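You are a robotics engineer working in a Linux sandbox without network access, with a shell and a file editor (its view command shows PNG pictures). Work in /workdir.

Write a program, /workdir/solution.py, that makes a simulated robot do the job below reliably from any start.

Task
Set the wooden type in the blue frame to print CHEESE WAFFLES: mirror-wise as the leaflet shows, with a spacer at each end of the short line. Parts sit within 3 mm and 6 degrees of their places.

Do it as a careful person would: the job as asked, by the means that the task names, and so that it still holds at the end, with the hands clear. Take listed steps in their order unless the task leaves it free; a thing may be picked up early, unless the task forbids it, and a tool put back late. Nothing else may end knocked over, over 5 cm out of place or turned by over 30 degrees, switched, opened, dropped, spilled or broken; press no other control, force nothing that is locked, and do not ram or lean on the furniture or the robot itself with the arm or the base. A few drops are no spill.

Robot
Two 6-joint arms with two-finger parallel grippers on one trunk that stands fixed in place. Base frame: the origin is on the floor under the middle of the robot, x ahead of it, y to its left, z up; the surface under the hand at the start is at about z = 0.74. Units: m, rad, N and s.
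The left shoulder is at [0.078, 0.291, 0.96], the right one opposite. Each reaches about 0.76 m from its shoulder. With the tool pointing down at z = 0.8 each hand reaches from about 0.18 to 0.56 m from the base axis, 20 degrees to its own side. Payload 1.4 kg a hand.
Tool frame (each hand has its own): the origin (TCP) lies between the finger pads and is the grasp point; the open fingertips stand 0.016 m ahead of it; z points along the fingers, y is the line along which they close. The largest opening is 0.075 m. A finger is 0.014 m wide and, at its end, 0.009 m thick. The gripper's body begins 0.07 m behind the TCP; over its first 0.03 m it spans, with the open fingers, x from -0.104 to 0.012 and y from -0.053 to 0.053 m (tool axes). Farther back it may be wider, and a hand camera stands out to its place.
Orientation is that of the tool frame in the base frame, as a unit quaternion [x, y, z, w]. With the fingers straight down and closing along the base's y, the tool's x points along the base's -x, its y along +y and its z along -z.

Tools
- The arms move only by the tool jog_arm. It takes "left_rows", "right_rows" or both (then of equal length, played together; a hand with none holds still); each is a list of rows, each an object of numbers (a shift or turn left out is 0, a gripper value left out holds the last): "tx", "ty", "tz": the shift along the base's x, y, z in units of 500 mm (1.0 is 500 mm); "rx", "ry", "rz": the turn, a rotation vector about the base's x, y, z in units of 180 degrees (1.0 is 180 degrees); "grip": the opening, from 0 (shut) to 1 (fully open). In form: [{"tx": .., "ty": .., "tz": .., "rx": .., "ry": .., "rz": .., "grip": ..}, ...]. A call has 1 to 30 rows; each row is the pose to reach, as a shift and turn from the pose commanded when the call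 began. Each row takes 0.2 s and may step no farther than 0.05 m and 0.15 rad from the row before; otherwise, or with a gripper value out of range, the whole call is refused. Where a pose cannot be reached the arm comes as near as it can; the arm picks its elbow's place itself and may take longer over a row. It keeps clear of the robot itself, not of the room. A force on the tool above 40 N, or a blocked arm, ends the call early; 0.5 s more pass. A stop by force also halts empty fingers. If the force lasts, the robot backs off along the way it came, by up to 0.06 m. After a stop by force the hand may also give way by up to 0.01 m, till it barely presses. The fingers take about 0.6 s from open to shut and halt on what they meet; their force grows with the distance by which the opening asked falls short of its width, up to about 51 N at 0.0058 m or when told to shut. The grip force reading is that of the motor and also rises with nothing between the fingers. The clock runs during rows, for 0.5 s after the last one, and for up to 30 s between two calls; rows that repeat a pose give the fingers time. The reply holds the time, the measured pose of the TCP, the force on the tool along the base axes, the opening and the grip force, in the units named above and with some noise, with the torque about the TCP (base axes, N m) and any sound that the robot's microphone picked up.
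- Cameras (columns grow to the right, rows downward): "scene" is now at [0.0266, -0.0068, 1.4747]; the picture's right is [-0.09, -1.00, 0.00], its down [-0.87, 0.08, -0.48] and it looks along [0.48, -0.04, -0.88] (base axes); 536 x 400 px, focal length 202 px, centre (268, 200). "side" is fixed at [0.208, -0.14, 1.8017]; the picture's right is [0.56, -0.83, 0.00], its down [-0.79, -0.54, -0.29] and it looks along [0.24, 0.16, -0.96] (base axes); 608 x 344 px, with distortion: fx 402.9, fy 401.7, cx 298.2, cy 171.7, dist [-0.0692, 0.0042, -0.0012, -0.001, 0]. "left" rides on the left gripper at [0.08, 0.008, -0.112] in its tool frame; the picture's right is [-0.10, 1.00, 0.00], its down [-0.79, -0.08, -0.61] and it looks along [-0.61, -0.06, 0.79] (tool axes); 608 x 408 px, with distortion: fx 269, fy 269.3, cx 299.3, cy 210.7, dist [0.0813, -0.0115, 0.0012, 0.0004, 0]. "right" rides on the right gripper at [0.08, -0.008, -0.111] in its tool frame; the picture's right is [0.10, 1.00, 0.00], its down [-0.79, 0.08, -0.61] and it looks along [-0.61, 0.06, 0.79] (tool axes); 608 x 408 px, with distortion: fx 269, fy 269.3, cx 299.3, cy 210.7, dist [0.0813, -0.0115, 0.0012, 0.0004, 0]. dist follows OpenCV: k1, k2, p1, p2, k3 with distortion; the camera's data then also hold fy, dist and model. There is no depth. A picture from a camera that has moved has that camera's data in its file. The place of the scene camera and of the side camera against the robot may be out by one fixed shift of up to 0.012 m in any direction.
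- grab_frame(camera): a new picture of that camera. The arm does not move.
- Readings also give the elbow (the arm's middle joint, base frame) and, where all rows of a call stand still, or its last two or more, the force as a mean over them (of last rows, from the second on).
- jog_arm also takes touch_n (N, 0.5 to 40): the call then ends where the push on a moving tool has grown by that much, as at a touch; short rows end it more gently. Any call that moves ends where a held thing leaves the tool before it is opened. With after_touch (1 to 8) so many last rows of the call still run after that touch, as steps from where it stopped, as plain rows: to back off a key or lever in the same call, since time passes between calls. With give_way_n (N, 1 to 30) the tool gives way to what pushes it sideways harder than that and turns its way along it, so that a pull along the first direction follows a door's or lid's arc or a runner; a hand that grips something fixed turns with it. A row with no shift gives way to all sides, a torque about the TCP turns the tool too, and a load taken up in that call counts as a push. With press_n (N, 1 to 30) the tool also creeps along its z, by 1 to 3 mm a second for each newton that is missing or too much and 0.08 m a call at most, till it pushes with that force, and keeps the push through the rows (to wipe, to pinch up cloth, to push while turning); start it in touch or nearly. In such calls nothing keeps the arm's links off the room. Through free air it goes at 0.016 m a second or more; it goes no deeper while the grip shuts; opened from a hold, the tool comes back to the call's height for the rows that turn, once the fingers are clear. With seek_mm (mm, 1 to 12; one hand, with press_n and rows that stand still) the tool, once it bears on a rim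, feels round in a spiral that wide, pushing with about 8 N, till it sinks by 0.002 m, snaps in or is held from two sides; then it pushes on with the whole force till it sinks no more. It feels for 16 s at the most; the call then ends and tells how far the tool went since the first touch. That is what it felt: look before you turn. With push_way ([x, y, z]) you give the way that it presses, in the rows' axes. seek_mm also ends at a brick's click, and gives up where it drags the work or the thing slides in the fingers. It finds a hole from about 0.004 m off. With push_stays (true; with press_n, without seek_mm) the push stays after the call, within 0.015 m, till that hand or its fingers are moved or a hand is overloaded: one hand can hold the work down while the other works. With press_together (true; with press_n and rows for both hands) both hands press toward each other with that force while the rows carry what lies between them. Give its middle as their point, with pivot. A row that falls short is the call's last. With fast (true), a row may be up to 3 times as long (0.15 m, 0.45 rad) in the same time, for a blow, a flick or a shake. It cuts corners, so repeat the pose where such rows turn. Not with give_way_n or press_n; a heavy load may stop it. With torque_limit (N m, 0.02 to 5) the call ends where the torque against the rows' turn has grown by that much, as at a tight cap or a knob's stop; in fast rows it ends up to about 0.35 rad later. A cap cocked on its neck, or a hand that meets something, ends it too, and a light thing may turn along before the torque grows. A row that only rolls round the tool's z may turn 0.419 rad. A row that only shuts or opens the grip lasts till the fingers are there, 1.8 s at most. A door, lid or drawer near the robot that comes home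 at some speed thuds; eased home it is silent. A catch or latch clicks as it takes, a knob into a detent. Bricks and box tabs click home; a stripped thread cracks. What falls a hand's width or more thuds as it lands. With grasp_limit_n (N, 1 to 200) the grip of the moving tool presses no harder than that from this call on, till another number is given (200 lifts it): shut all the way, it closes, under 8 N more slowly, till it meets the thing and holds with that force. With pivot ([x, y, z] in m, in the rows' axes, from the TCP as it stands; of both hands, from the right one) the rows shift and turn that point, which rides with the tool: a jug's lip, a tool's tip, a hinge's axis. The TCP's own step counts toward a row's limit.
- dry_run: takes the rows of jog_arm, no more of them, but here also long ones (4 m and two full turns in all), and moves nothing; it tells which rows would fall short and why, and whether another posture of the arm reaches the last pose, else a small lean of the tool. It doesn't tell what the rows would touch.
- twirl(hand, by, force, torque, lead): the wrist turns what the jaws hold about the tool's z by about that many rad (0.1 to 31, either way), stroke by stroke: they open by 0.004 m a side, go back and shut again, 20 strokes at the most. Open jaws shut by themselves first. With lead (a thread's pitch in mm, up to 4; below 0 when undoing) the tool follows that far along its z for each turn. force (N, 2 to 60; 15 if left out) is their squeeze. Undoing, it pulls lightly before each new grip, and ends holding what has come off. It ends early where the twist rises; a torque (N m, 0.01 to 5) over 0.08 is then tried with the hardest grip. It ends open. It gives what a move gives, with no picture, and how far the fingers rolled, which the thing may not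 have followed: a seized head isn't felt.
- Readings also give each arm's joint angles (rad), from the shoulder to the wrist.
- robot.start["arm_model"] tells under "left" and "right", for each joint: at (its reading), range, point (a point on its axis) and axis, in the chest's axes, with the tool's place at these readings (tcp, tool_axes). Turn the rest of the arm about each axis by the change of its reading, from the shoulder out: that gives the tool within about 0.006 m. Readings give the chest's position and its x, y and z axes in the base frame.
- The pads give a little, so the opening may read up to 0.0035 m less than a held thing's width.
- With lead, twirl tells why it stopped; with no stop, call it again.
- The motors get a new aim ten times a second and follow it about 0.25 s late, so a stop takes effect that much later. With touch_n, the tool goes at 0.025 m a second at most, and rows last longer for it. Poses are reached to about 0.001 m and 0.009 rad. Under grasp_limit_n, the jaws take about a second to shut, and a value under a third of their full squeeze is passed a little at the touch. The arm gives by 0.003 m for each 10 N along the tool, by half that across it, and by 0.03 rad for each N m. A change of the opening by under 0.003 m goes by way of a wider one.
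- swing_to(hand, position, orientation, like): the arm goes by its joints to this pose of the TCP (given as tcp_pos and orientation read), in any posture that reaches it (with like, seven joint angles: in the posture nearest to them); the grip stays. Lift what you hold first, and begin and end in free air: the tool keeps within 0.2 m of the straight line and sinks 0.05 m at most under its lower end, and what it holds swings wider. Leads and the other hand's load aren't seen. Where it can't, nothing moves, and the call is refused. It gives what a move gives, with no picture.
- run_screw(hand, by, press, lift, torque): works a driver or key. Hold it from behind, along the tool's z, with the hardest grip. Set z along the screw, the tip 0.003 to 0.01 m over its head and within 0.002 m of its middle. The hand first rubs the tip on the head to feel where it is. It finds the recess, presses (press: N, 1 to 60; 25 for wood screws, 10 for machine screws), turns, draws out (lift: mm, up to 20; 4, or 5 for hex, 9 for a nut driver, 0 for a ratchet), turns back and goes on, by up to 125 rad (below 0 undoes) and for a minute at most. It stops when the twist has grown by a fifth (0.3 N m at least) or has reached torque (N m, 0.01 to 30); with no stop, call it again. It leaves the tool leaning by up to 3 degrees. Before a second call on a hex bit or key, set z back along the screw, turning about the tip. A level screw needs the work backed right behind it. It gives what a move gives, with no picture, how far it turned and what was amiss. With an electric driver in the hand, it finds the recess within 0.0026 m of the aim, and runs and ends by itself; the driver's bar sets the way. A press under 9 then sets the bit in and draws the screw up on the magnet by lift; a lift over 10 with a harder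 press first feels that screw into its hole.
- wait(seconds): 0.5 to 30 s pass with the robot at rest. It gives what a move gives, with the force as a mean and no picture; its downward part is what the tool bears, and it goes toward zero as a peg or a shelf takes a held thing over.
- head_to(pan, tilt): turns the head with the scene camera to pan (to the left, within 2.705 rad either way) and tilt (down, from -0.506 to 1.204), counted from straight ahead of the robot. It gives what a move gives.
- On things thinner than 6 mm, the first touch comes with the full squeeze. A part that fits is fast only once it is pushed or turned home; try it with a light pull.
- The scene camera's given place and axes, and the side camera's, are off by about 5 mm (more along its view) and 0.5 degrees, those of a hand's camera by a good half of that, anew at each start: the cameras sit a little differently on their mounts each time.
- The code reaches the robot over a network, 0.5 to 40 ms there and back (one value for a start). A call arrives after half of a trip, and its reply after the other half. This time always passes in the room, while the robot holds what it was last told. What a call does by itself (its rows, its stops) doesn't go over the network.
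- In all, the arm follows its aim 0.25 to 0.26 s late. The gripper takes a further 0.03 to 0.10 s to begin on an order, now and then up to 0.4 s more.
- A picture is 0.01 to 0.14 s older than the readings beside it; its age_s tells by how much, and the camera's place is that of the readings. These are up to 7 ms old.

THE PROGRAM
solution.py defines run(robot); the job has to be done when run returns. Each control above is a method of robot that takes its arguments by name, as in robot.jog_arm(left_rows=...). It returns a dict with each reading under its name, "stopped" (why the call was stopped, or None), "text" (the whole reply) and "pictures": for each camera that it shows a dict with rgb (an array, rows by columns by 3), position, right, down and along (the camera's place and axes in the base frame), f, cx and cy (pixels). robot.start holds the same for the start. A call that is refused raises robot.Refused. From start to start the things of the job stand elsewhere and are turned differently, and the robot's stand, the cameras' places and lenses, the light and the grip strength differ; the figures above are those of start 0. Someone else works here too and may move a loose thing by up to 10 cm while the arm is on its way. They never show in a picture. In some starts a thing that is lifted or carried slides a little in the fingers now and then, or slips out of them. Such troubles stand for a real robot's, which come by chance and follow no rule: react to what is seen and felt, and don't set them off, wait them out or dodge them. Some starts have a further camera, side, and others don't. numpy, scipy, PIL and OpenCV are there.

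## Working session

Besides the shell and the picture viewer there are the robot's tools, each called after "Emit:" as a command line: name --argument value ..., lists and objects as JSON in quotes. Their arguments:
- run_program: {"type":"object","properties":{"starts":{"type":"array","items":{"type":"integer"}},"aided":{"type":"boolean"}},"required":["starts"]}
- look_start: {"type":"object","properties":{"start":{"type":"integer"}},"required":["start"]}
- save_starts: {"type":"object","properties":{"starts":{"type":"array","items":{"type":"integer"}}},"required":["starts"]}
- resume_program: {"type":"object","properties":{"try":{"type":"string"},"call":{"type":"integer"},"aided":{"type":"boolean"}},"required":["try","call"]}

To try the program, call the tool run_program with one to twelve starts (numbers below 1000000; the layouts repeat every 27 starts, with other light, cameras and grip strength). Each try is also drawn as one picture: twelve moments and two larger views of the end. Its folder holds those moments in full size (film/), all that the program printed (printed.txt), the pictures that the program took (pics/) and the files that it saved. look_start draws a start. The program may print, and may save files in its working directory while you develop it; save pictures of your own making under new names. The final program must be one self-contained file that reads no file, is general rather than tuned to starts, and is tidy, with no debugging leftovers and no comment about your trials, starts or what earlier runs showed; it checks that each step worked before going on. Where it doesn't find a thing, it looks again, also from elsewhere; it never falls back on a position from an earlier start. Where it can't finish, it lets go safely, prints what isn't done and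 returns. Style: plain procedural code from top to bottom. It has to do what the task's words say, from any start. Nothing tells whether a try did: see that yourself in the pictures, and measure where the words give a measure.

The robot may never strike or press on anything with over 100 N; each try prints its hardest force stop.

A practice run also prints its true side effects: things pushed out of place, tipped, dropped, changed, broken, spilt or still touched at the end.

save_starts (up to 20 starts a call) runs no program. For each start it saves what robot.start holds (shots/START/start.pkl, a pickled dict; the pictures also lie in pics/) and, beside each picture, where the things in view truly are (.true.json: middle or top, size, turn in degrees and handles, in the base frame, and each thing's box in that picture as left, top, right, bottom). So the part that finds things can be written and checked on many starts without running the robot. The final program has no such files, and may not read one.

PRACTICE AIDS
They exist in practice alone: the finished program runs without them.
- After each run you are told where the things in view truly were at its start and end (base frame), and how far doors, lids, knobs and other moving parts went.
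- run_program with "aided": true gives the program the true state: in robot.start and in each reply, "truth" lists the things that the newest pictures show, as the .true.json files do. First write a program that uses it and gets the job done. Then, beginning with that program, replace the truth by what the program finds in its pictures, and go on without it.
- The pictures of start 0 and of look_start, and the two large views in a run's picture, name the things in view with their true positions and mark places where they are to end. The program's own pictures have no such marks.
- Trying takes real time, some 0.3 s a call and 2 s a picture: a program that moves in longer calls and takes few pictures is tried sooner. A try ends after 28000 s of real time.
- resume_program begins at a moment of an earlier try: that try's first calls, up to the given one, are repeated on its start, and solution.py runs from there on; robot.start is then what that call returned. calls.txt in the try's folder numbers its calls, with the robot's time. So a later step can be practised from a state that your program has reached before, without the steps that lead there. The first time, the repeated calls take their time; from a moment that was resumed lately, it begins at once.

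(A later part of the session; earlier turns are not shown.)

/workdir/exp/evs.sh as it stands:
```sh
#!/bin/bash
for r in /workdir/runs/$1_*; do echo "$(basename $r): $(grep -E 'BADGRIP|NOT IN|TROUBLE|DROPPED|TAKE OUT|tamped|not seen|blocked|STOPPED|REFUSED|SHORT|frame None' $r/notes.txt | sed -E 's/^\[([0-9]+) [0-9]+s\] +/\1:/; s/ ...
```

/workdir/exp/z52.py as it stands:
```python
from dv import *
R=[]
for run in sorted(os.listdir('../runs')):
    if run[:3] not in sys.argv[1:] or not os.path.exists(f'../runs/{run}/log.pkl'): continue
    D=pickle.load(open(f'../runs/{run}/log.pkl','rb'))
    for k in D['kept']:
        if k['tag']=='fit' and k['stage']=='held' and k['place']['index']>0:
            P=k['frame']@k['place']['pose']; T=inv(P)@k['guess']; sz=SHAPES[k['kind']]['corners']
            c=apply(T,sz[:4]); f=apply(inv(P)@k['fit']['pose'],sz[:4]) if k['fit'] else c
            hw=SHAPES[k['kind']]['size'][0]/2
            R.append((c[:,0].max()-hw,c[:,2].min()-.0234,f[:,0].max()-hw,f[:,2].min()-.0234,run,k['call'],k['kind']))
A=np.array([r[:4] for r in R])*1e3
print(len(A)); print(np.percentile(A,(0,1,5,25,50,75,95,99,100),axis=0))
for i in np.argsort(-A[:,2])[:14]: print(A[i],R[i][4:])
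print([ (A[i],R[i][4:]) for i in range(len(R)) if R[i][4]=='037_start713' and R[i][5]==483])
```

Emit:
run_program --starts '[721,722,724,725,726,728,740,735,747,750,772,788]'

```text
start 721: the program ran to its end; ended at 1256 s after 652 calls; force stops 0; side effects: none; picture: runs/038_start721/film.png
truly, at the start (base frame, m): type frame middle [0.436, -0.164, 0.751], turned -89.0 degrees; letter c block middle [0.348, -0.503, 0.752], turned -13.0 degrees; letter h block middle [0.316, -0.42, 0.752], turned 65.0 degrees; letter e block middle [0.322, 0.044, 0.752], turned -86.0 degrees; letter e block middle [0.589, -0.166, 0.752], turned 84.0 degrees; letter s block middle [0.625, -0.407, 0.752], turned 36.0 degrees; letter e block middle [0.622, -0.102, 0.752], turned 98.0 degrees; letter w block middle [0.399, 0.262, 0.752], turned -12.0 degrees; letter a block middle [0.326, -0.069, 0.752], turned -39.0 degrees; letter f block middle [0.537, -0.105, 0.752], turned 58.0 degrees; letter f block middle [0.341, 0.232, 0.752], turned -36.0 degrees; letter l block middle [0.437, -0.382, 0.757], turned 108.0 degrees; letter e block middle [0.564, 0.249, 0.752], turned 70.0 degrees; letter s block middle [0.495, -0.399, 0.757], turned 50.0 degrees; metal spacer middle [0.348, -0.217, 0.75], turned -44.0 degrees; metal spacer middle [0.608, 0.034, 0.75], turned -1.0 degrees
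truly, at the end (base frame, m): type frame middle [0.436, -0.164, 0.751], turned -89.0 degrees; letter c block middle [0.464, -0.219, 0.764], turned -89.0 degrees; letter h block middle [0.464, -0.197, 0.764], turned -89.0 degrees; letter e block middle [0.463, -0.153, 0.764], turned -89.0 degrees; letter e block middle [0.463, -0.109, 0.764], turned -89.0 degrees; letter s block middle [0.408, -0.099, 0.764], turned -89.0 degrees; letter e block middle [0.409, -0.121, 0.764], turned -89.0 degrees; letter w block middle [0.41, -0.231, 0.764], turned -89.0 degrees; letter a block middle [0.41, -0.209, 0.764], turned -89.0 degrees; letter f block middle [0.41, -0.187, 0.764], turned -89.0 degrees; letter f block middle [0.409, -0.165, 0.764], turned -89.0 degrees; letter l block middle [0.409, -0.143, 0.764], turned -89.0 degrees; letter e block middle [0.464, -0.175, 0.764], turned -89.0 degrees; letter s block middle [0.463, -0.131, 0.764], turned 91.0 degrees; metal spacer middle [0.464, -0.236, 0.762], turned -89.0 degrees; metal spacer middle [0.462, -0.092, 0.762], turned -89.0 degrees
Both lines are set.

start 722: the program ran to its end; ended at 961 s after 520 calls; force stops 0; side effects: none; picture: runs/038_start722/film.png
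truly, at the start (base frame, m): type frame middle [0.402, -0.005, 0.751], turned 95.0 degrees; letter c block middle [0.537, -0.135, 0.752], turned -172.0 degrees; letter h block middle [0.475, -0.418, 0.752], turned -26.0 degrees; letter e block middle [0.529, -0.038, 0.752], turned -104.0 degrees; letter e block middle [0.265, -0.185, 0.752], turned -70.0 degrees; letter s block middle [0.55, -0.345, 0.752], turned 35.0 degrees; letter e block middle [0.311, 0.188, 0.757], turned 9.0 degrees; letter w block middle [0.326, 0.365, 0.752], turned -124.0 degrees; letter a block middle [0.295, 0.041, 0.752], turned 78.0 degrees; letter f block middle [0.574, -0.235, 0.752], turned -131.0 degrees; letter f block middle [0.467, 0.377, 0.752], turned 81.0 degrees; letter l block middle [0.37, -0.407, 0.752], turned 58.0 degrees; letter e block middle [0.63, 0.211, 0.752], turned -146.0 degrees; letter s block middle [0.267, -0.286, 0.752], turned -126.0 degrees; metal spacer middle [0.311, -0.09, 0.75], turned 4.0 degrees; metal spacer middle [0.544, 0.362, 0.75], turned -26.0 degrees
truly, at the end (base frame, m): type frame middle [0.402, -0.005, 0.751], turned 95.0 degrees; letter c block middle [0.433, -0.058, 0.764], turned -85.0 degrees; letter h block middle [0.432, -0.036, 0.764], turned 95.0 degrees; letter e block middle [0.429, -0.014, 0.764], turned -85.0 degrees; letter e block middle [0.424, 0.051, 0.764], turned -85.0 degrees; letter s block middle [0.426, 0.029, 0.764], turned 95.0 degrees; letter e block middle [0.428, 0.008, 0.764], turned -85.0 degrees; letter w block middle [0.38, -0.074, 0.764], turned -85.0 degrees; letter a block middle [0.378, -0.052, 0.764], turned -85.0 degrees; letter f block middle [0.375, -0.008, 0.764], turned -85.0 degrees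; letter f block middle [0.376, -0.03, 0.764], turned -85.0 degrees; letter l block middle [0.373, 0.014, 0.764], turned -85.0 degrees; letter e block middle [0.371, 0.036, 0.764], turned -85.0 degrees; letter s block middle [0.369, 0.058, 0.764], turned -85.0 degrees; metal spacer middle [0.435, -0.075, 0.762], turned 95.0 degrees; metal spacer middle [0.423, 0.068, 0.762], turned -85.0 degrees
Both lines are set.

start 724: the program ran to its end; ended at 1150 s after 619 calls; force stops 0; side effects: none; picture: runs/038_start724/film.png
truly, at the start (base frame, m): type frame middle [0.503, -0.127, 0.751], turned -66.0 degrees; letter c block middle [0.485, -0.487, 0.752], turned -174.0 degrees; letter h block middle [0.658, -0.317, 0.752], turned -159.0 degrees; letter e block middle [0.37, -0.016, 0.752], turned -114.0 degrees; letter e block middle [0.424, -0.511, 0.752], turned -120.0 degrees; letter s block middle [0.537, -0.365, 0.757], turned -20.0 degrees; letter e block middle [0.533, 0.288, 0.752], turned -126.0 degrees; letter w block middle [0.655, -0.118, 0.752], turned -43.0 degrees; letter a block middle [0.627, -0.024, 0.752], turned 82.0 degrees; letter f block middle [0.371, -0.308, 0.752], turned -38.0 degrees; letter f block middle [0.499, 0.339, 0.752], turned 137.0 degrees; letter l block middle [0.63, -0.186, 0.752], turned 20.0 degrees; letter e block middle [0.363, 0.162, 0.752], turned 157.0 degrees; letter s block middle [0.45, -0.392, 0.757], turned 81.0 degrees; metal spacer middle [0.495, -0.312, 0.755], turned 61.0 degrees; metal spacer middle [0.665, 0.25, 0.75], turned 3.0 degrees
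truly, at the end (base frame, m): type frame middle [0.503, -0.127, 0.751], turned -66.0 degrees; letter c block middle [0.55, -0.167, 0.764], turned -66.0 degrees; letter h block middle [0.542, -0.147, 0.764], turned -66.0 degrees; letter e block middle [0.533, -0.127, 0.764], turned -66.0 degrees; letter e block middle [0.524, -0.107, 0.764], turned -66.0 degrees; letter s block middle [0.452, -0.078, 0.764], turned -67.0 degrees; letter e block middle [0.461, -0.098, 0.764], turned -67.0 degrees; letter w block middle [0.505, -0.199, 0.764], turned -67.0 degrees; letter a block middle [0.497, -0.179, 0.764], turned -67.0 degrees; letter f block middle [0.488, -0.159, 0.764], turned -67.0 degrees; letter f block middle [0.479, -0.139, 0.764], turned -67.0 degrees; letter l block middle [0.47, -0.118, 0.764], turned -67.0 degrees; letter e block middle [0.506, -0.066, 0.764], turned -66.0 degrees; letter s block middle [0.515, -0.087, 0.764], turned -66.0 degrees; metal spacer middle [0.557, -0.183, 0.762], turned 114.0 degrees; metal spacer middle [0.5, -0.051, 0.762], turned -67.0 degrees
Both lines are set.

start 725: the program ran to its end; ended at 1015 s after 547 calls; force stops 0; side effects: none; picture: runs/038_start725/film.png
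truly, at the start (base frame, m): type frame middle [0.388, -0.15, 0.751], turned -90.0 degrees; letter c block middle [0.283, -0.234, 0.752], turned 14.0 degrees; letter h block middle [0.276, -0.49, 0.752], turned 135.0 degrees; letter e block middle [0.382, 0.044, 0.757], turned 120.0 degrees; letter e block middle [0.441, -0.027, 0.752], turned -82.0 degrees; letter s block middle [0.508, -0.187, 0.752], turned 32.0 degrees; letter e block middle [0.286, -0.088, 0.752], turned -27.0 degrees; letter w block middle [0.505, -0.052, 0.752], turned 45.0 degrees; letter a block middle [0.351, 0.262, 0.752], turned 130.0 degrees; letter f block middle [0.345, -0.335, 0.757], turned 39.0 degrees; letter f block middle [0.574, 0.047, 0.752], turned 17.0 degrees; letter l block middle [0.322, -0.5, 0.752], turned 6.0 degrees; letter e block middle [0.295, 0.218, 0.752], turned -174.0 degrees; letter s block middle [0.493, -0.268, 0.752], turned -78.0 degrees; metal spacer middle [0.358, -0.387, 0.755], turned -161.0 degrees; metal spacer middle [0.525, 0.207, 0.75], turned -173.0 degrees
truly, at the end (base frame, m): type frame middle [0.388, -0.15, 0.751], turned -90.0 degrees; letter c block middle [0.415, -0.206, 0.764], turned -90.0 degrees; letter h block middle [0.415, -0.184, 0.764], turned 90.0 degrees; letter e block middle [0.415, -0.162, 0.764], turned -90.0 degrees; letter e block middle [0.415, -0.14, 0.764], turned -90.0 degrees; letter s block middle [0.361, -0.085, 0.764], turned 90.0 degrees; letter e block middle [0.415, -0.096, 0.764], turned -90.0 degrees; letter w block middle [0.361, -0.217, 0.764], turned -90.0 degrees; letter a block middle [0.361, -0.195, 0.764], turned -90.0 degrees; letter f block middle [0.361, -0.173, 0.764], turned -90.0 degrees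; letter f block middle [0.361, -0.151, 0.764], turned -90.0 degrees; letter l block middle [0.361, -0.129, 0.764], turned -90.0 degrees; letter e block middle [0.361, -0.107, 0.764], turned -90.0 degrees; letter s block middle [0.415, -0.118, 0.764], turned 90.0 degrees; metal spacer middle [0.415, -0.223, 0.762], turned 90.0 degrees; metal spacer middle [0.415, -0.08, 0.762], turned 90.0 degrees
Both lines are set.

start 726: the program ran to its end; ended at 1255 s after 682 calls; force stops 0; side effects: none; picture: runs/038_start726/film.png
truly, at the start (base frame, m): type frame middle [0.45, -0.137, 0.751], turned -151.0 degrees; letter c block middle [0.361, -0.518, 0.752], turned -170.0 degrees; letter h block middle [0.529, -0.383, 0.757], turned -167.0 degrees; letter e block middle [0.319, 0.007, 0.752], turned 23.0 degrees; letter e block middle [0.488, -0.451, 0.757], turned 160.0 degrees; letter s block middle [0.623, -0.372, 0.752], turned 130.0 degrees; letter e block middle [0.381, 0.261, 0.752], turned -32.0 degrees; letter w block middle [0.418, 0.04, 0.757], turned -7.0 degrees; letter a block middle [0.481, 0.229, 0.752], turned 101.0 degrees; letter f block middle [0.416, -0.504, 0.752], turned 109.0 degrees; letter f block middle [0.435, 0.246, 0.752], turned -2.0 degrees; letter l block middle [0.463, -0.366, 0.757], turned 120.0 degrees; letter e block middle [0.614, 0.238, 0.752], turned -79.0 degrees; letter s block middle [0.408, -0.389, 0.757], turned -96.0 degrees; metal spacer middle [0.442, -0.44, 0.755], turned -29.0 degrees; metal spacer middle [0.505, 0.065, 0.755], turned 97.0 degrees
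truly, at the end (base frame, m): type frame middle [0.45, -0.137, 0.751], turned -151.0 degrees; letter c block middle [0.414, -0.188, 0.764], turned -151.0 degrees; letter h block middle [0.433, -0.177, 0.764], turned -151.0 degrees; letter e block middle [0.472, -0.155, 0.764], turned -151.0 degrees; letter e block middle [0.452, -0.166, 0.764], turned -151.0 degrees; letter s block middle [0.493, -0.081, 0.764], turned -151.0 degrees; letter e block middle [0.51, -0.134, 0.764], turned -151.0 degrees; letter w block middle [0.378, -0.146, 0.764], turned -151.0 degrees; letter a block middle [0.397, -0.135, 0.764], turned -151.0 degrees; letter f block middle [0.416, -0.125, 0.764], turned -151.0 degrees; letter f block middle [0.436, -0.114, 0.764], turned -151.0 degrees; letter l block middle [0.455, -0.103, 0.764], turned -151.0 degrees; letter e block middle [0.474, -0.092, 0.764], turned -151.0 degrees; letter s block middle [0.491, -0.145, 0.764], turned 29.0 degrees; metal spacer middle [0.4, -0.196, 0.762], turned 29.0 degrees; metal spacer middle [0.524, -0.126, 0.762], turned 29.0 degrees
Both lines are set.

start 728: the program ran to its end; ended at 980 s after 532 calls; force stops 0; side effects: none; picture: runs/038_start728/film.png
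truly, at the start (base frame, m): type frame middle [0.393, -0.01, 0.751], turned -90.0 degrees; letter c block middle [0.291, -0.053, 0.752], turned -59.0 degrees; letter h block middle [0.55, -0.255, 0.752], turned -40.0 degrees; letter e block middle [0.558, -0.084, 0.752], turned -17.0 degrees; letter e block middle [0.427, -0.301, 0.757], turned -145.0 degrees; letter s block middle [0.342, -0.41, 0.752], turned 49.0 degrees; letter e block middle [0.4, 0.229, 0.757], turned -73.0 degrees; letter w block middle [0.384, 0.363, 0.752], turned 58.0 degrees; letter a block middle [0.557, 0.168, 0.752], turned -162.0 degrees; letter f block middle [0.642, -0.315, 0.752], turned -132.0 degrees; letter f block middle [0.497, 0.027, 0.752], turned -162.0 degrees; letter l block middle [0.439, -0.222, 0.757], turned 179.0 degrees; letter e block middle [0.594, 0.218, 0.752], turned 172.0 degrees; letter s block middle [0.504, -0.099, 0.752], turned -136.0 degrees; metal spacer middle [0.326, -0.197, 0.755], turned -81.0 degrees; metal spacer middle [0.658, 0.194, 0.75], turned -82.0 degrees
truly, at the end (base frame, m): type frame middle [0.393, -0.01, 0.751], turned -90.0 degrees; letter c block middle [0.42, -0.066, 0.764], turned -89.0 degrees; letter h block middle [0.42, -0.044, 0.764], turned 91.0 degrees; letter e block middle [0.42, 0.044, 0.764], turned -89.0 degrees; letter e block middle [0.42, 0.0, 0.764], turned -89.0 degrees; letter s block middle [0.365, 0.054, 0.764], turned 91.0 degrees; letter e block middle [0.42, -0.022, 0.764], turned -89.0 degrees; letter w block middle [0.366, -0.078, 0.764], turned -90.0 degrees; letter a block middle [0.366, -0.056, 0.764], turned -90.0 degrees; letter f block middle [0.366, -0.012, 0.764], turned -90.0 degrees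; letter f block middle [0.366, -0.034, 0.764], turned -90.0 degrees; letter l block middle [0.366, 0.01, 0.764], turned -90.0 degrees; letter e block middle [0.366, 0.032, 0.764], turned -90.0 degrees; letter s block middle [0.42, 0.022, 0.764], turned -89.0 degrees; metal spacer middle [0.42, -0.083, 0.762], turned 90.0 degrees; metal spacer middle [0.419, 0.06, 0.762], turned 91.0 degrees
Both lines are set.

start 740: the program ran to its end; ended at 1032 s after 557 calls; force stops 0; side effects: none; picture: runs/038_start740/film.png
truly, at the start (base frame, m): type frame middle [0.385, -0.118, 0.751], turned -86.0 degrees; letter c block middle [0.509, -0.017, 0.752], turned 69.0 degrees; letter h block middle [0.282, -0.16, 0.752], turned 123.0 degrees; letter e block middle [0.501, -0.166, 0.752], turned -138.0 degrees; letter e block middle [0.273, -0.429, 0.752], turned 118.0 degrees; letter s block middle [0.386, -0.39, 0.757], turned -19.0 degrees; letter e block middle [0.28, -0.019, 0.752], turned -19.0 degrees; letter w block middle [0.281, 0.182, 0.752], turned 179.0 degrees; letter a block middle [0.552, -0.12, 0.752], turned -144.0 degrees; letter f block middle [0.336, -0.492, 0.752], turned 122.0 degrees; letter f block middle [0.273, 0.084, 0.752], turned -52.0 degrees; letter l block middle [0.513, -0.457, 0.752], turned -51.0 degrees; letter e block middle [0.387, 0.078, 0.757], turned -175.0 degrees; letter s block middle [0.525, -0.345, 0.752], turned -10.0 degrees; metal spacer middle [0.286, -0.219, 0.75], turned 134.0 degrees; metal spacer middle [0.614, 0.264, 0.75], turned 96.0 degrees
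truly, at the end (base frame, m): type frame middle [0.385, -0.118, 0.751], turned -86.0 degrees; letter c block middle [0.416, -0.172, 0.764], turned -85.0 degrees; letter h block middle [0.414, -0.15, 0.764], turned -85.0 degrees; letter e block middle [0.413, -0.128, 0.764], turned -85.0 degrees; letter e block middle [0.407, -0.062, 0.764], turned -85.0 degrees; letter s block middle [0.353, -0.055, 0.764], turned 94.0 degrees; letter e block middle [0.355, -0.077, 0.764], turned -86.0 degrees; letter w block middle [0.363, -0.187, 0.764], turned -86.0 degrees; letter a block middle [0.361, -0.165, 0.764], turned -86.0 degrees; letter f block middle [0.36, -0.143, 0.764], turned -86.0 degrees; letter f block middle [0.358, -0.121, 0.764], turned -86.0 degrees; letter l block middle [0.356, -0.099, 0.764], turned -86.0 degrees; letter e block middle [0.411, -0.106, 0.764], turned -85.0 degrees; letter s block middle [0.409, -0.084, 0.764], turned 95.0 degrees; metal spacer middle [0.417, -0.188, 0.762], turned 95.0 degrees; metal spacer middle [0.406, -0.046, 0.762], turned -85.0 degrees
Both lines are set.

start 735: the program ran to its end; ended at 1011 s after 536 calls; force stops 0; side effects: none; picture: runs/038_start735/film.png
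truly, at the start (base frame, m): type frame middle [0.373, 0.027, 0.751], turned -126.0 degrees; letter c block middle [0.386, -0.24, 0.757], turned -159.0 degrees; letter h block middle [0.549, -0.27, 0.752], turned 69.0 degrees; letter e block middle [0.267, 0.2, 0.752], turned -154.0 degrees; letter e block middle [0.455, -0.335, 0.752], turned -84.0 degrees; letter s block middle [0.401, -0.144, 0.757], turned -161.0 degrees; letter e block middle [0.268, 0.352, 0.752], turned -119.0 degrees; letter w block middle [0.538, 0.174, 0.752], turned -35.0 degrees; letter a block middle [0.524, -0.01, 0.752], turned 108.0 degrees; letter f block middle [0.439, -0.203, 0.757], turned -22.0 degrees; letter f block middle [0.522, 0.092, 0.752], turned -109.0 degrees; letter l block middle [0.534, -0.116, 0.752], turned 116.0 degrees; letter e block middle [0.322, 0.439, 0.752], turned -36.0 degrees; letter s block middle [0.539, -0.063, 0.752], turned -121.0 degrees; metal spacer middle [0.33, -0.19, 0.755], turned 100.0 degrees; metal spacer middle [0.566, 0.307, 0.75], turned 129.0 degrees
truly, at the end (base frame, m): type frame middle [0.373, 0.027, 0.751], turned -126.0 degrees; letter c block middle [0.362, -0.034, 0.764], turned -126.0 degrees; letter h block middle [0.375, -0.016, 0.764], turned 54.0 degrees; letter e block middle [0.376, 0.078, 0.764], turned -126.0 degrees; letter e block middle [0.388, 0.002, 0.764], turned -126.0 degrees; letter s block middle [0.413, 0.037, 0.764], turned -126.0 degrees; letter e block middle [0.426, 0.055, 0.764], turned -126.0 degrees; letter w block middle [0.312, -0.012, 0.764], turned -126.0 degrees; letter a block middle [0.324, 0.006, 0.764], turned -126.0 degrees; letter f block middle [0.35, 0.042, 0.764], turned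 -126.0 degrees; letter f block middle [0.338, 0.024, 0.764], turned -126.0 degrees; letter l block middle [0.363, 0.06, 0.764], turned -126.0 degrees; letter e block middle [0.401, 0.019, 0.764], turned -126.0 degrees; letter s block middle [0.39, 0.097, 0.764], turned -126.0 degrees; metal spacer middle [0.436, 0.069, 0.762], turned 55.0 degrees; metal spacer middle [0.353, -0.048, 0.762], turned 54.0 degrees
Both lines are set.

start 747: the program ran to its end; ended at 1037 s after 572 calls; force stops 0; side effects: none; picture: runs/038_start747/film.png
truly, at the start (base frame, m): type frame middle [0.338, 0.05, 0.751], turned -90.0 degrees; letter c block middle [0.437, 0.014, 0.752], turned 161.0 degrees; letter h block middle [0.273, -0.349, 0.752], turned -28.0 degrees; letter e block middle [0.504, 0.137, 0.752], turned 60.0 degrees; letter e block middle [0.442, 0.123, 0.752], turned 162.0 degrees; letter s block middle [0.496, -0.083, 0.752], turned -154.0 degrees; letter e block middle [0.343, 0.23, 0.757], turned -23.0 degrees; letter w block middle [0.533, 0.216, 0.752], turned -76.0 degrees; letter a block middle [0.245, 0.099, 0.752], turned -94.0 degrees; letter f block middle [0.238, -0.002, 0.752], turned 178.0 degrees; letter f block middle [0.38, 0.28, 0.757], turned 136.0 degrees; letter l block middle [0.492, -0.146, 0.752], turned -104.0 degrees; letter e block middle [0.308, 0.174, 0.752], turned 70.0 degrees; letter s block middle [0.355, -0.357, 0.752], turned 16.0 degrees; metal spacer middle [0.215, -0.124, 0.75], turned 64.0 degrees; metal spacer middle [0.367, 0.422, 0.75], turned -175.0 degrees
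truly, at the end (base frame, m): type frame middle [0.338, 0.05, 0.751], turned -90.0 degrees; letter c block middle [0.365, -0.006, 0.764], turned -90.0 degrees; letter h block middle [0.365, 0.016, 0.764], turned 90.0 degrees; letter e block middle [0.365, 0.06, 0.764], turned -90.0 degrees; letter e block middle [0.311, 0.093, 0.764], turned -90.0 degrees; letter s block middle [0.311, 0.115, 0.764], turned -90.0 degrees; letter e block middle [0.365, 0.104, 0.764], turned -91.0 degrees; letter w block middle [0.311, -0.017, 0.764], turned -90.0 degrees; letter a block middle [0.311, 0.005, 0.764], turned -90.0 degrees; letter f block middle [0.311, 0.049, 0.764], turned -90.0 degrees; letter f block middle [0.311, 0.027, 0.764], turned -90.0 degrees; letter l block middle [0.311, 0.071, 0.764], turned -90.0 degrees; letter e block middle [0.365, 0.038, 0.764], turned -90.0 degrees; letter s block middle [0.365, 0.082, 0.764], turned 90.0 degrees; metal spacer middle [0.365, 0.121, 0.762], turned -91.0 degrees; metal spacer middle [0.365, -0.023, 0.762], turned 90.0 degrees
Both lines are set.

start 750: the program ran to its end; ended at 953 s after 528 calls; force stops 0; side effects: none; picture: runs/038_start750/film.png
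truly, at the start (base frame, m): type frame middle [0.399, -0.106, 0.751], turned -91.0 degrees; letter c block middle [0.494, 0.005, 0.752], turned 0.0 degrees; letter h block middle [0.574, -0.327, 0.752], turned 157.0 degrees; letter e block middle [0.524, -0.147, 0.752], turned -10.0 degrees; letter e block middle [0.276, -0.088, 0.752], turned -147.0 degrees; letter s block middle [0.523, -0.34, 0.752], turned 177.0 degrees; letter e block middle [0.302, 0.015, 0.752], turned -120.0 degrees; letter w block middle [0.297, 0.295, 0.752], turned -119.0 degrees; letter a block middle [0.33, 0.1, 0.757], turned -1.0 degrees; letter f block middle [0.31, -0.491, 0.752], turned 21.0 degrees; letter f block middle [0.286, 0.242, 0.752], turned -52.0 degrees; letter l block middle [0.442, -0.481, 0.752], turned 73.0 degrees; letter e block middle [0.561, 0.066, 0.752], turned 81.0 degrees; letter s block middle [0.54, -0.217, 0.752], turned 149.0 degrees; metal spacer middle [0.29, -0.132, 0.75], turned -64.0 degrees; metal spacer middle [0.487, 0.284, 0.75], turned -135.0 degrees
truly, at the end (base frame, m): type frame middle [0.399, -0.106, 0.751], turned -91.0 degrees; letter c block middle [0.425, -0.163, 0.764], turned -91.0 degrees; letter h block middle [0.425, -0.141, 0.764], turned -91.0 degrees; letter e block middle [0.427, -0.053, 0.764], turned -91.0 degrees; letter e block middle [0.426, -0.097, 0.764], turned -91.0 degrees; letter s block middle [0.373, -0.041, 0.764], turned -91.0 degrees; letter e block middle [0.426, -0.119, 0.764], turned -91.0 degrees; letter w block middle [0.371, -0.173, 0.764], turned -91.0 degrees; letter a block middle [0.371, -0.151, 0.764], turned -91.0 degrees; letter f block middle [0.372, -0.107, 0.764], turned -91.0 degrees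; letter f block middle [0.372, -0.129, 0.764], turned -91.0 degrees; letter l block middle [0.372, -0.085, 0.764], turned -91.0 degrees; letter e block middle [0.372, -0.063, 0.764], turned -91.0 degrees; letter s block middle [0.426, -0.075, 0.764], turned -91.0 degrees; metal spacer middle [0.425, -0.179, 0.762], turned 89.0 degrees; metal spacer middle [0.427, -0.036, 0.762], turned 89.0 degrees
Both lines are set.

start 772: the program ran to its end; ended at 1104 s after 595 calls; force stops 0; side effects: none; picture: runs/038_start772/film.png
truly, at the start (base frame, m): type frame middle [0.322, -0.088, 0.751], turned 30.0 degrees; letter c block middle [0.288, -0.224, 0.752], turned 93.0 degrees; letter h block middle [0.367, -0.285, 0.757], turned -7.0 degrees; letter e block middle [0.311, 0.139, 0.757], turned -130.0 degrees; letter e block middle [0.223, -0.405, 0.752], turned -44.0 degrees; letter s block middle [0.492, -0.214, 0.752], turned 172.0 degrees; letter e block middle [0.331, 0.303, 0.752], turned -45.0 degrees; letter w block middle [0.533, 0.204, 0.752], turned -115.0 degrees; letter a block middle [0.464, -0.042, 0.752], turned 95.0 degrees; letter f block middle [0.413, -0.475, 0.752], turned 154.0 degrees; letter f block middle [0.509, 0.067, 0.752], turned 176.0 degrees; letter l block middle [0.298, -0.496, 0.752], turned -98.0 degrees; letter e block middle [0.486, -0.138, 0.752], turned 14.0 degrees; letter s block middle [0.321, -0.384, 0.757], turned 112.0 degrees; metal spacer middle [0.224, -0.309, 0.75], turned -73.0 degrees; metal spacer middle [0.508, 0.138, 0.75], turned 125.0 degrees
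truly, at the end (base frame, m): type frame middle [0.322, -0.088, 0.751], turned 30.0 degrees; letter c block middle [0.287, -0.14, 0.764], turned -150.0 degrees; letter h block middle [0.306, -0.129, 0.764], turned 30.0 degrees; letter e block middle [0.344, -0.106, 0.764], turned -150.0 degrees; letter e block middle [0.345, -0.043, 0.764], turned -150.0 degrees; letter s block middle [0.364, -0.032, 0.764], turned -150.0 degrees; letter e block middle [0.325, -0.117, 0.764], turned -150.0 degrees; letter w block middle [0.25, -0.099, 0.764], turned -150.0 degrees; letter a block middle [0.269, -0.087, 0.764], turned -150.0 degrees; letter f block middle [0.288, -0.076, 0.764], turned -150.0 degrees; letter f block middle [0.307, -0.065, 0.764], turned -150.0 degrees; letter l block middle [0.326, -0.054, 0.764], turned -150.0 degrees; letter e block middle [0.382, -0.084, 0.764], turned -150.0 degrees; letter s block middle [0.363, -0.095, 0.764], turned -150.0 degrees; metal spacer middle [0.396, -0.075, 0.762], turned -150.0 degrees; metal spacer middle [0.273, -0.148, 0.762], turned 30.0 degrees
Both lines are set.

start 788: the program ran to its end; ended at 1047 s after 575 calls; force stops 0; side effects: none; picture: runs/038_start788/film.png
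truly, at the start (base frame, m): type frame middle [0.317, 0.001, 0.751], turned -55.0 degrees; letter c block middle [0.497, -0.07, 0.752], turned 66.0 degrees; letter h block middle [0.505, -0.156, 0.752], turned 1.0 degrees; letter e block middle [0.494, 0.088, 0.752], turned -8.0 degrees; letter e block middle [0.217, -0.256, 0.752], turned -97.0 degrees; letter s block middle [0.314, -0.261, 0.757], turned -168.0 degrees; letter e block middle [0.469, 0.029, 0.752], turned -174.0 degrees; letter w block middle [0.212, 0.205, 0.752], turned 10.0 degrees; letter a block middle [0.477, 0.216, 0.752], turned 85.0 degrees; letter f block middle [0.401, -0.262, 0.757], turned -142.0 degrees; letter f block middle [0.356, 0.389, 0.752], turned -66.0 degrees; letter l block middle [0.353, -0.175, 0.757], turned -68.0 degrees; letter e block middle [0.248, 0.364, 0.752], turned 157.0 degrees; letter s block middle [0.523, -0.289, 0.752], turned -152.0 degrees; metal spacer middle [0.279, -0.19, 0.755], turned 35.0 degrees; metal spacer middle [0.512, 0.361, 0.75], turned 129.0 degrees
truly, at the end (base frame, m): type frame middle [0.317, 0.001, 0.751], turned -55.0 degrees; letter c block middle [0.371, -0.03, 0.764], turned -55.0 degrees; letter h block middle [0.359, -0.011, 0.764], turned -55.0 degrees; letter e block middle [0.346, 0.007, 0.764], turned -55.0 degrees; letter e block middle [0.271, 0.021, 0.764], turned -55.0 degrees; letter s block middle [0.321, 0.043, 0.764], turned -55.0 degrees; letter e block middle [0.333, 0.025, 0.764], turned -55.0 degrees; letter w block middle [0.333, -0.069, 0.764], turned -55.0 degrees; letter a block middle [0.321, -0.051, 0.764], turned -55.0 degrees; letter f block middle [0.295, -0.015, 0.764], turned -55.0 degrees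; letter f block middle [0.308, -0.033, 0.764], turned -55.0 degrees; letter l block middle [0.283, 0.003, 0.764], turned -55.0 degrees; letter e block middle [0.308, 0.061, 0.764], turned -55.0 degrees; letter s block middle [0.258, 0.039, 0.764], turned -55.0 degrees; metal spacer middle [0.299, 0.075, 0.762], turned -55.0 degrees; metal spacer middle [0.381, -0.043, 0.762], turned 125.0 degrees
Both lines are set.
```

```bash
cd /workdir; exp/evs.sh 038 2>&1 | cut -c1-200 | head -90; cd exp; python3 z52.py 037 038 | tail -8
```

```text
038_start721: 196:not seen E ;200:not seen E ;
038_start722: 
038_start724: 570:frame None;598:frame None;614:TROUBLE;
038_start725: 
038_start726: 589:TAKE OUT S (place 7 of WAFFLES);636:TAKE OUT S (place 7 of WAFFLES);
038_start728: 
038_start735: 268:NOT IN;275:NOT IN;282:NOT IN;288:TROUBLE;484:frame None;
038_start740: 
038_start747: 313:BADGRIP;322:not seen W ;
038_start750: 
038_start772: 302:NOT IN;311:NOT IN;320:NOT IN;326:TROUBLE;362:TROUBLE;
038_start788: 357:NOT IN;485:SHORT row 4 ;488:REFUSED swing_to it found no way there; nothing moved;489:blocked ;489:BADGRIP;570:tamped _ ;
[-6.25  1.77 -6.61 -0.59] ('037_start708', 545, 'F')
[-10.17   5.36  -7.07   8.91] ('037_start706', 313, '_')
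[-7.34  8.18 -7.17  7.58] ('037_start715', 472, 'F')
[-9.14  0.89 -7.24  2.03] ('037_start703', 509, 'L')
[-8.81 -0.37 -7.32  1.23] ('037_start709', 565, 'S')
[-11.96   2.8   -7.44   4.17] ('038_start726', 570, 'S')
[-6.14  3.3  -7.57  1.13] ('037_start702', 507, 'S')
[(array([-5.3 ,  5.33, -4.02,  4.98]), ('037_start713', 483, 'E'))]
```

View /workdir/runs/038_start726/film.png

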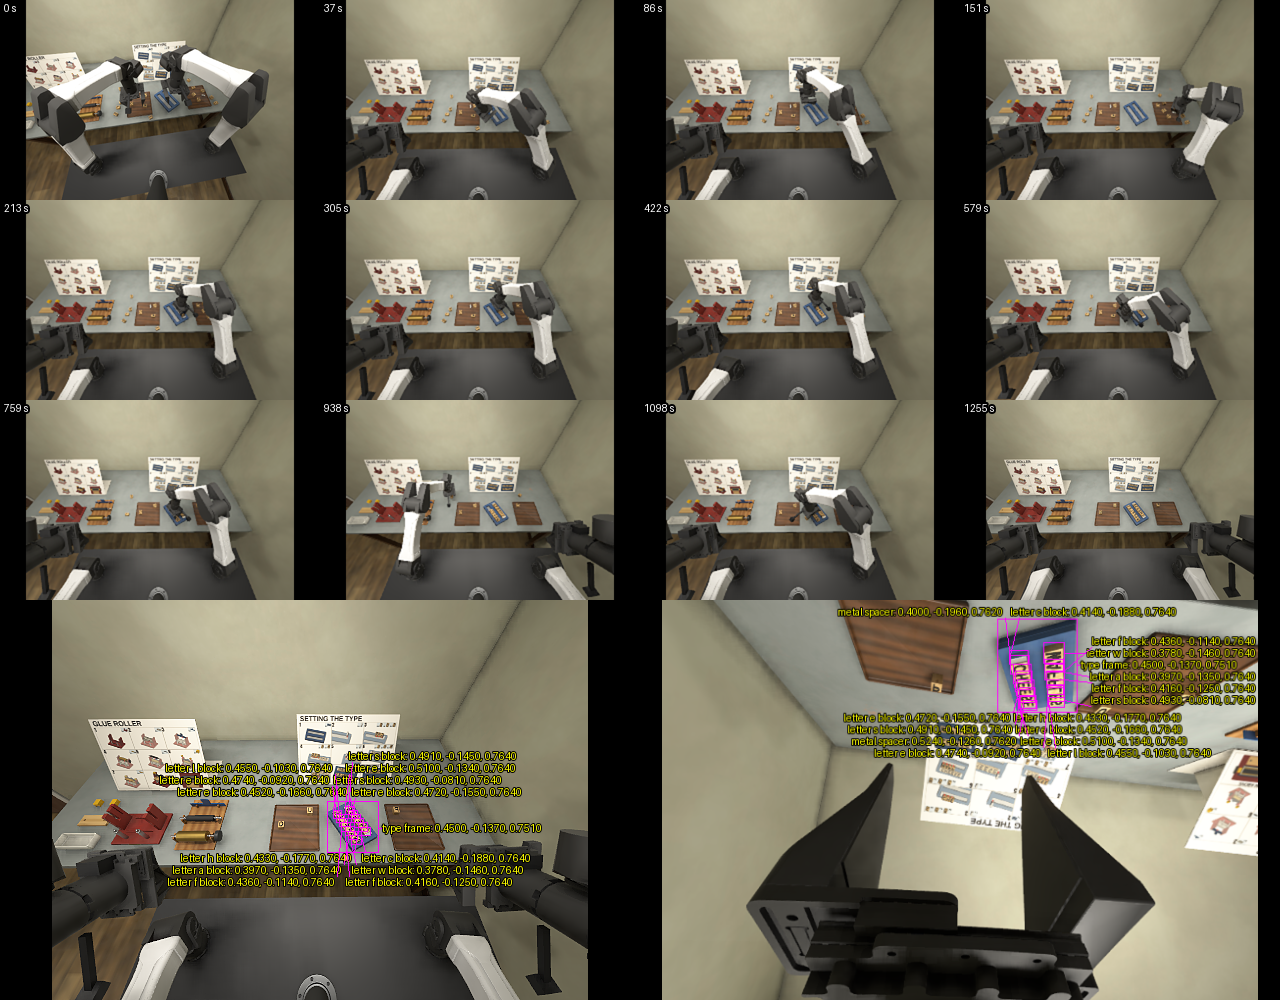

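```bash
cd /workdir; awk '{c=substr($1,2)+0} c>=568 && c<=690' runs/038_start726/notes.txt | grep -v "settle\|pressed\|  low" | cut -c1-150 | head -120
```

```text
[570 1043s]   held 0.53 [  4.4   0.7   2.   16.9 -59.6 -29. ]
[570 1043s]   frame [ 0.   0.3  0.5 -0.1  0.5 -2.5]
[571 1048s]    edge 0.5 -4.3 -2.4
[572 1051s]    edge -1.3 -3.6 -4.7
[573 1052s]    edge -1.2 0.9 -2.0
[574 1056s]    edge -1.0 3.3 -8.3
[575 1058s]    edge -1.7 0.3 -8.4
[576 1061s]    edge 0.1 0.4 -8.6
[577 1062s]    edge -1.9 0.5 -8.4
[578 1064s]   let go [-0.2 -0.1 -0.5  0.  -0.   0. ]
[581 1068s]   in place S 0.94 0.4 -0.2
[583 1072s]   in place _ 0.9 -0.6 0.2
[583 1072s]   in place C 0.92 0.0 0.2
[583 1072s]   in place H 0.93 -0.2 0.2
[583 1072s]   in place E 0.94 -0.4 0.2
[583 1072s]   in place E 0.95 -0.2 0.2
[583 1072s]   in place S 0.96 0.0 0.2
[583 1072s]   in place E 0.96 0.0 0.2
[583 1072s]   in place _ 0.9 -0.4 -0.1
[583 1072s]   in place W 0.93 -0.2 -0.4
[583 1072s]   in place A 0.95 -0.2 0.6
[583 1072s]   in place F 0.94 -0.2 0.4
[583 1072s]   in place F 0.57 -0.4 0.6
[583 1072s]   in place L 0.94 -0.2 0.6
[583 1072s]   in place E 0.96 -0.2 0.6
[583 1072s]   in place S 0.96 0.2 0.0
[583 1072s] PROOF [ 0.   0.   0.   0.   0.   0.   0.  -0.3 -0.6  0.4  0.2  nan  0.4  0.4 -0.2]
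[585 1074s]   in place _ 0.9 -0.5 0.2
[585 1074s]   in place C 0.93 0.0 0.2
[585 1074s]   in place H 0.93 -0.2 0.2
[585 1074s]   in place E 0.95 -0.2 0.0
[585 1074s]   in place E 0.95 -0.2 0.2
[585 1074s]   in place S 0.96 0.0 0.2
[585 1074s]   in place E 0.95 0.0 0.4
[585 1074s]   in place _ 0.9 -0.5 -0.0
[585 1074s]   in place W 0.93 -0.2 -0.2
[585 1074s]   in place A 0.94 -0.2 0.6
[585 1074s]   in place F 0.95 -0.4 0.4
[585 1074s]   in place F 0.73 -0.8 0.4
[585 1074s]   in place L 0.95 -0.2 0.8
[585 1074s]   in place E 0.96 -0.2 0.6
[585 1074s]   in place S 0.96 0.2 -0.2
[585 1074s] PROOF [-0.   0.   0.  -0.2  0.   0.   0.2 -0.2 -0.4  0.4  0.2  nan  0.6  0.4 -0.4]
[587 1076s]   in place _ 0.9 -0.6 0.0
[587 1076s]   in place C 0.93 0.0 0.2
[587 1076s]   in place H 0.93 -0.2 0.2
[587 1076s]   in place E 0.95 -0.2 0.0
[587 1076s]   in place E 0.95 -0.2 0.2
[587 1076s]   in place S 0.96 0.0 0.2
[587 1076s]   in place E 0.95 0.0 0.2
[587 1076s]   in place _ 0.9 -0.7 0.0
[587 1076s]   in place W 0.94 -0.2 -0.2
[587 1076s]   in place A 0.94 -0.2 0.4
[587 1076s]   in place F 0.95 -0.4 0.6
[587 1076s]   in place F 0.69 -0.6 0.4
[587 1076s]   in place L 0.96 -0.4 0.6
[587 1076s]   in place E 0.95 -0.2 0.6
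[587 1076s]   in place S 0.96 0.2 0.0
[587 1076s] PROOF [-0.2  0.   0.  -0.2  0.   0.   0.  -0.2 -0.4  0.2  0.4  nan  0.4  0.4 -0.2]
[589 1078s]   in place _ 0.9 -0.5 0.2
[589 1078s]   in place C 0.93 0.0 0.2
[589 1078s]   in place H 0.93 -0.2 0.2
[589 1078s]   in place E 0.94 -0.2 0.0
[589 1078s]   in place E 0.95 -0.2 0.2
[589 1078s]   in place S 0.96 0.2 0.2
[589 1078s]   in place E 0.95 0.0 0.2
[589 1078s]   in place _ 0.9 -0.4 0.0
[589 1078s]   in place W 0.93 -0.2 -0.2
[589 1078s]   in place A 0.94 -0.2 0.6
[589 1078s]   in place F 0.95 -0.4 0.6
[589 1078s]   in place F 0.73 -0.8 0.4
[589 1078s]   in place L 0.96 -0.2 0.6
[589 1078s]   in place E 0.96 -0.2 0.6
[589 1078s]   in place S 0.96 0.2 0.0
[589 1078s] PROOF [ 0.   0.   0.  -0.2  0.   0.   0.  -0.2 -0.4  0.4  0.4  nan  0.4  0.4 -0.2]
[589 1078s] TAKE OUT S (place 7 of WAFFLES)
[600 1101s]   put [  5.3   4.   -0.2  13.  -16.1   5.7] [ 0.3812 -0.0604  0.74  ]
[601 1102s]   let go [-0.5 -0.4 -0.6 -1.3  1.7 -0. ]
[605 1110s]   in place _ 0.9 -0.6 -0.0
[605 1110s]   in place C 0.93 0.0 0.2
[605 1110s]   in place H 0.93 0.0 0.2
[605 1110s]   in place E 0.94 -0.2 0.2
[605 1110s]   in place E 0.95 -0.2 0.2
[605 1110s]   in place S 0.96 0.0 0.2
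[605 1110s]   in place E 0.95 0.0 0.2
[605 1110s]   in place _ 0.9 -0.4 0.1
[605 1110s]   in place W 0.93 -0.2 -0.4
[605 1110s]   in place A 0.94 -0.2 0.4
[605 1110s]   in place F 0.94 -0.2 0.6
[605 1110s]   in place F 0.75 0.0 0.4
[605 1110s]   in place L 0.96 -0.2 0.6
[605 1110s]   in place E 0.96 0.0 0.4
[605 1110s] PROOF [-0.2  0.   0.   0.   0.   0.   0.  -0.1 -0.6  0.2  0.4  0.2  0.4  0.2]
[605 1110s] PLAN S right True 0.196 [-16.   0.] 0.196 [ 0.3754 -0.0649]
[608 1118s]   pinpoint 0.93 [-1.  1. -1.  1.]
[613 1126s]   gripped 26.8 [ 0.6 -1.4  1.8 -3.8  2.4 -2.2]
[617 1132s]   held 0.92 [ -0.2  -0.3  -1.8  -8.4 -44.    7.6]
[617 1132s]   frame [ 1.   1.1  0.7  3.6  3.1 -2.4]
[618 1137s]    edge 0.7 -1.0 -0.9
[619 1140s]    edge -0.5 -1.6 -8.4
[620 1141s]    edge -1.3 -0.1 -8.4
[621 1146s]    edge -0.6 3.3 -11.5
[622 1147s]    edge -1.1 0.1 -11.4
[623 1149s]    edge 0.1 -0.5 -12.0
[624 1151s]    edge -1.3 0.2 -11.3
[625 1153s]   let go [ 0.  0. -0.  0. -0.  0.]
[628 1156s]   in place S 0.93 0.6 -0.2
[630 1160s]   in place _ 0.9 -0.5 0.3
[630 1160s]   in place C 0.92 0.0 0.4
[630 1160s]   in place H 0.93 -0.2 0.2
[630 1160s]   in place E 0.94 -0.2 0.2
[630 1160s]   in place E 0.95 -0.2 0.2
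[630 1160s]   in place S 0.96 0.2 0.2
[630 1160s]   in place E 0.95 0.0 0.2
[630 1160s]   in place _ 0.9 -0.4 -0.0
[630 1160s]   in place W 0.94 -0.2 -0.2
[630 1160s]   in place A 0.94 -0.2 0.4
[630 1160s]   in place F 0.94 -0.2 0.6
[630 1160s]   in place F 0.65 -0.6 0.4
[630 1160s]   in place L 0.95 -0.2 0.4
```

```bash
cd /workdir; awk '{c=substr($1,2)+0} c>=245 && c<=310' runs/038_start735/notes.txt | grep -v "settle\|pressed\|  low\|in place" | cut -c1-150 | head -60; echo; awk '{c=substr($1,2)+0} c>=280 && c<=385' runs/038_start772/notes.txt | grep -v "settle\|pressed\|  low\|in place" | cut -c1-150 | head -80
```

```text
[245 452s]   let go [-0.  0. -0. -0. -0. -0.]
[248 456s] PLAN _ left True 1.2206 [-24.   0.] 0.5994 [ 0.3273 -0.1823]
[251 465s]   pinpoint 0.84 [   0.   -8.   -3. -120.]
[253 468s]   pinpoint 0.82 [ 2.  2. -3. 80.]
[253 468s]   feel 2.5834 0.2441
[260 478s]   gripped 26.6 [-1.  -0.6 -2.8 -2.3 -0.4 -2.3]
[264 484s]   held 0.79 [   5.5   -0.2   -1.1   -3.9 -301.3   -3.8]
[264 484s]   frame [  1.9   0.   -1.9 -11.1  -5.1   1.8]
[265 489s]    edge 9.4 -0.5 6.8
[266 491s]    edge 7.8 0.2 1.7
[267 493s]    edge 7.4 14.1 1.4
[268 498s]    edge 7.0 4.6 19.9
[268 498s]   NOT IN
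[271 501s]   held 0.78 [   6.5   -1.1   -2.8   -9.5 -235.7  -14.7]
[271 501s]   frame [  0.6  -0.7  -1.5 -12.8  -6.6  -0.2]
[272 506s]    edge 8.3 -2.5 7.0
[273 508s]    edge 8.0 -1.0 1.9
[274 510s]    edge 7.0 9.8 2.1
[275 515s]    edge 6.4 4.0 18.4
[275 515s]   NOT IN
[278 518s]   held 0.8 [   5.9   -1.2   -2.6  -16.5 -217.5  -14.2]
[278 518s]   frame [ -0.4  -0.4  -2.7 -13.9  -6.    1.1]
[279 522s]    edge 6.2 -1.5 6.3
[280 524s]    edge 5.2 0.3 -8.2
[281 526s]    edge 5.8 5.5 -7.7
[282 532s]    edge 4.0 5.6 16.3
[282 532s]   NOT IN
[285 540s]   put [  3.1  -3.9   4.5 -13.5 -10.5  -1.6] [ 0.3507 -0.1728  0.745 ]
[286 541s]   let go [-0.2  0.3 -0.4  1.   0.6  0. ]
[288 544s] TROUBLE
[290 547s] PROOF [ 0.3  0.   0.  -0.2  0.2 -0.2  0.2]
[290 547s] PLAN _ right True 1.2971 [-24.   0.] 0.5994 [ 0.3473 -0.1685]
[294 559s]   pinpoint 0.97 [-3.  9. -3. -0.]
[296 562s]   pinpoint 0.97 [-2. -1. -3. -0.]
[296 562s]   feel 0.0 0.2441
[301 570s]   FLOOR 2.5 [ 0.9  0.  -7.6  2.  -3.9  2. ]
[307 579s]   gripped 27.0 [-0.2 -0.  -1.4 -1.4  2.7 -0.9]

[281 518s]   pinpoint 0.89 [ 0.  0. -3. 40.]
[281 518s]   feel 2.4106 2.4325
[292 532s]   gripped 26.6 [  7.   -2.2  -2.6  -8.8 -31.4  -0.9]
[296 539s]   held 0.81 [  2.   -0.    0.3   7.2 -85.6 -15.3]
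[296 539s]   frame [ 0.5  0.1 -0.4 -3.1  6.7  0.1]
[297 544s]    edge -0.4 -5.4 -3.4
[298 546s]    edge -2.1 -4.3 -8.5
[299 548s]    edge -2.3 -3.4 -8.8
[300 552s]    edge -2.5 -2.0 -2.0
[301 553s]    edge -2.9 -2.8 -2.5
[302 556s]    edge -3.7 -5.8 15.7
[302 556s]   NOT IN
[305 559s]   held 0.79 [   1.3   -0.2   -3.2   -1.1 -127.4   48.3]
[305 559s]   frame [ 0.9 -0.3  0.   6.6  5.3 -4.8]
[306 564s]    edge 0.3 -1.5 -3.0
[307 566s]    edge -3.0 -3.0 -7.9
[308 568s]    edge -1.8 -0.6 -8.2
[309 572s]    edge -2.5 1.8 -2.5
[310 574s]    edge -2.6 0.2 -3.1
[311 576s]    edge -1.6 3.4 13.7
[311 576s]   NOT IN
[314 579s]   held 0.84 [  1.2  -0.2  -1.8   3.  -84.8   5.7]
[314 579s]   frame [-0.8 -0.1 -0.6 -4.8  6.   4.6]
[315 583s]    edge 0.7 -3.3 -3.3
[316 586s]    edge -1.2 -3.0 -7.4
[317 587s]    edge -1.4 -1.2 -6.5
[318 591s]    edge -2.3 1.3 -0.5
[319 593s]    edge -2.8 0.3 -1.0
[320 596s]    edge -2.7 -1.3 14.5
[320 596s]   NOT IN
[323 603s]   put [  1.8   1.1  -1.5  -2.8 -15.   -0.2] [0.2987 0.0949 0.745 ]
[324 604s]   let go [-0. -0.  0. -0. -0.  0.]
[326 607s] TROUBLE
[328 612s] PROOF [-0.5  0.2  0.2 -0.2  0.  -0.2  0. ]
[328 612s] PLAN _ left True 1.4044 [-24.   0.] 0.5994 [0.2964 0.0938]
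[332 622s]   pinpoint 0.92 [ 1. -5. -3. 40.]
[334 625s]   pinpoint 0.92 [ -0.   0.  -3. -40.]
[334 625s]   feel 0.0 0.2441
[339 634s]   FLOOR 2.2 [ 0.7 -0.1 -7.2 -0.1 -1.5  0.8]
[346 643s]   gripped 27.0 [ 0.3  0.4 -0.9  1.3  0.1 -1.2]
[351 654s]   held 0.8 [ 0.4 -0.4  0.8 16.  60.  58.9]
[351 654s]   frame [ 0.  -4.1 -0.2 -8.2  1.9  4.7]
[352 658s]    edge 1.5 -5.3 4.1
[353 661s]    edge 1.9 -3.1 -9.1
[354 663s]    edge 0.7 -1.1 -9.7
[355 667s]    edge 0.4 -0.1 -9.8
[356 669s]    edge 1.1 -2.5 -10.2
[357 671s]    edge 2.1 -2.8 -9.3
[358 673s]    edge 1.0 -1.6 -9.9
[359 674s]   let go [-1.   0.4 -0.9  0.6  4.3 -0.1]
[362 678s] TROUBLE
[365 685s] PROOF [-0.5  0.1 -0.1 -0.1  0.1  0.1  0.1 -0.5]
[365 685s] PLAN W left False 3.1708 [0. 0.] 0.0 [0.5268 0.21  ]
[369 696s]   pinpoint 0.94 [  2.  -0.  -5. -14.]
[374 705s]   gripped 26.6 [ 0.4  2.  -1.4  0.8  0.4  1.9]
[378 714s]   put [  6.4  -3.8   2.5 -10.9 -16.6  -3.5] [0.3615 0.123  0.745 ]
[379 715s]   let go [ 0. -0. -0. -0. -0.  0.]
[381 718s] PLAN W right True 2.3232 [17.  0.] 0.3 [0.3546 0.1271]
[385 728s]   pinpoint 0.89 [ 2. -2. -3. 11.]
```

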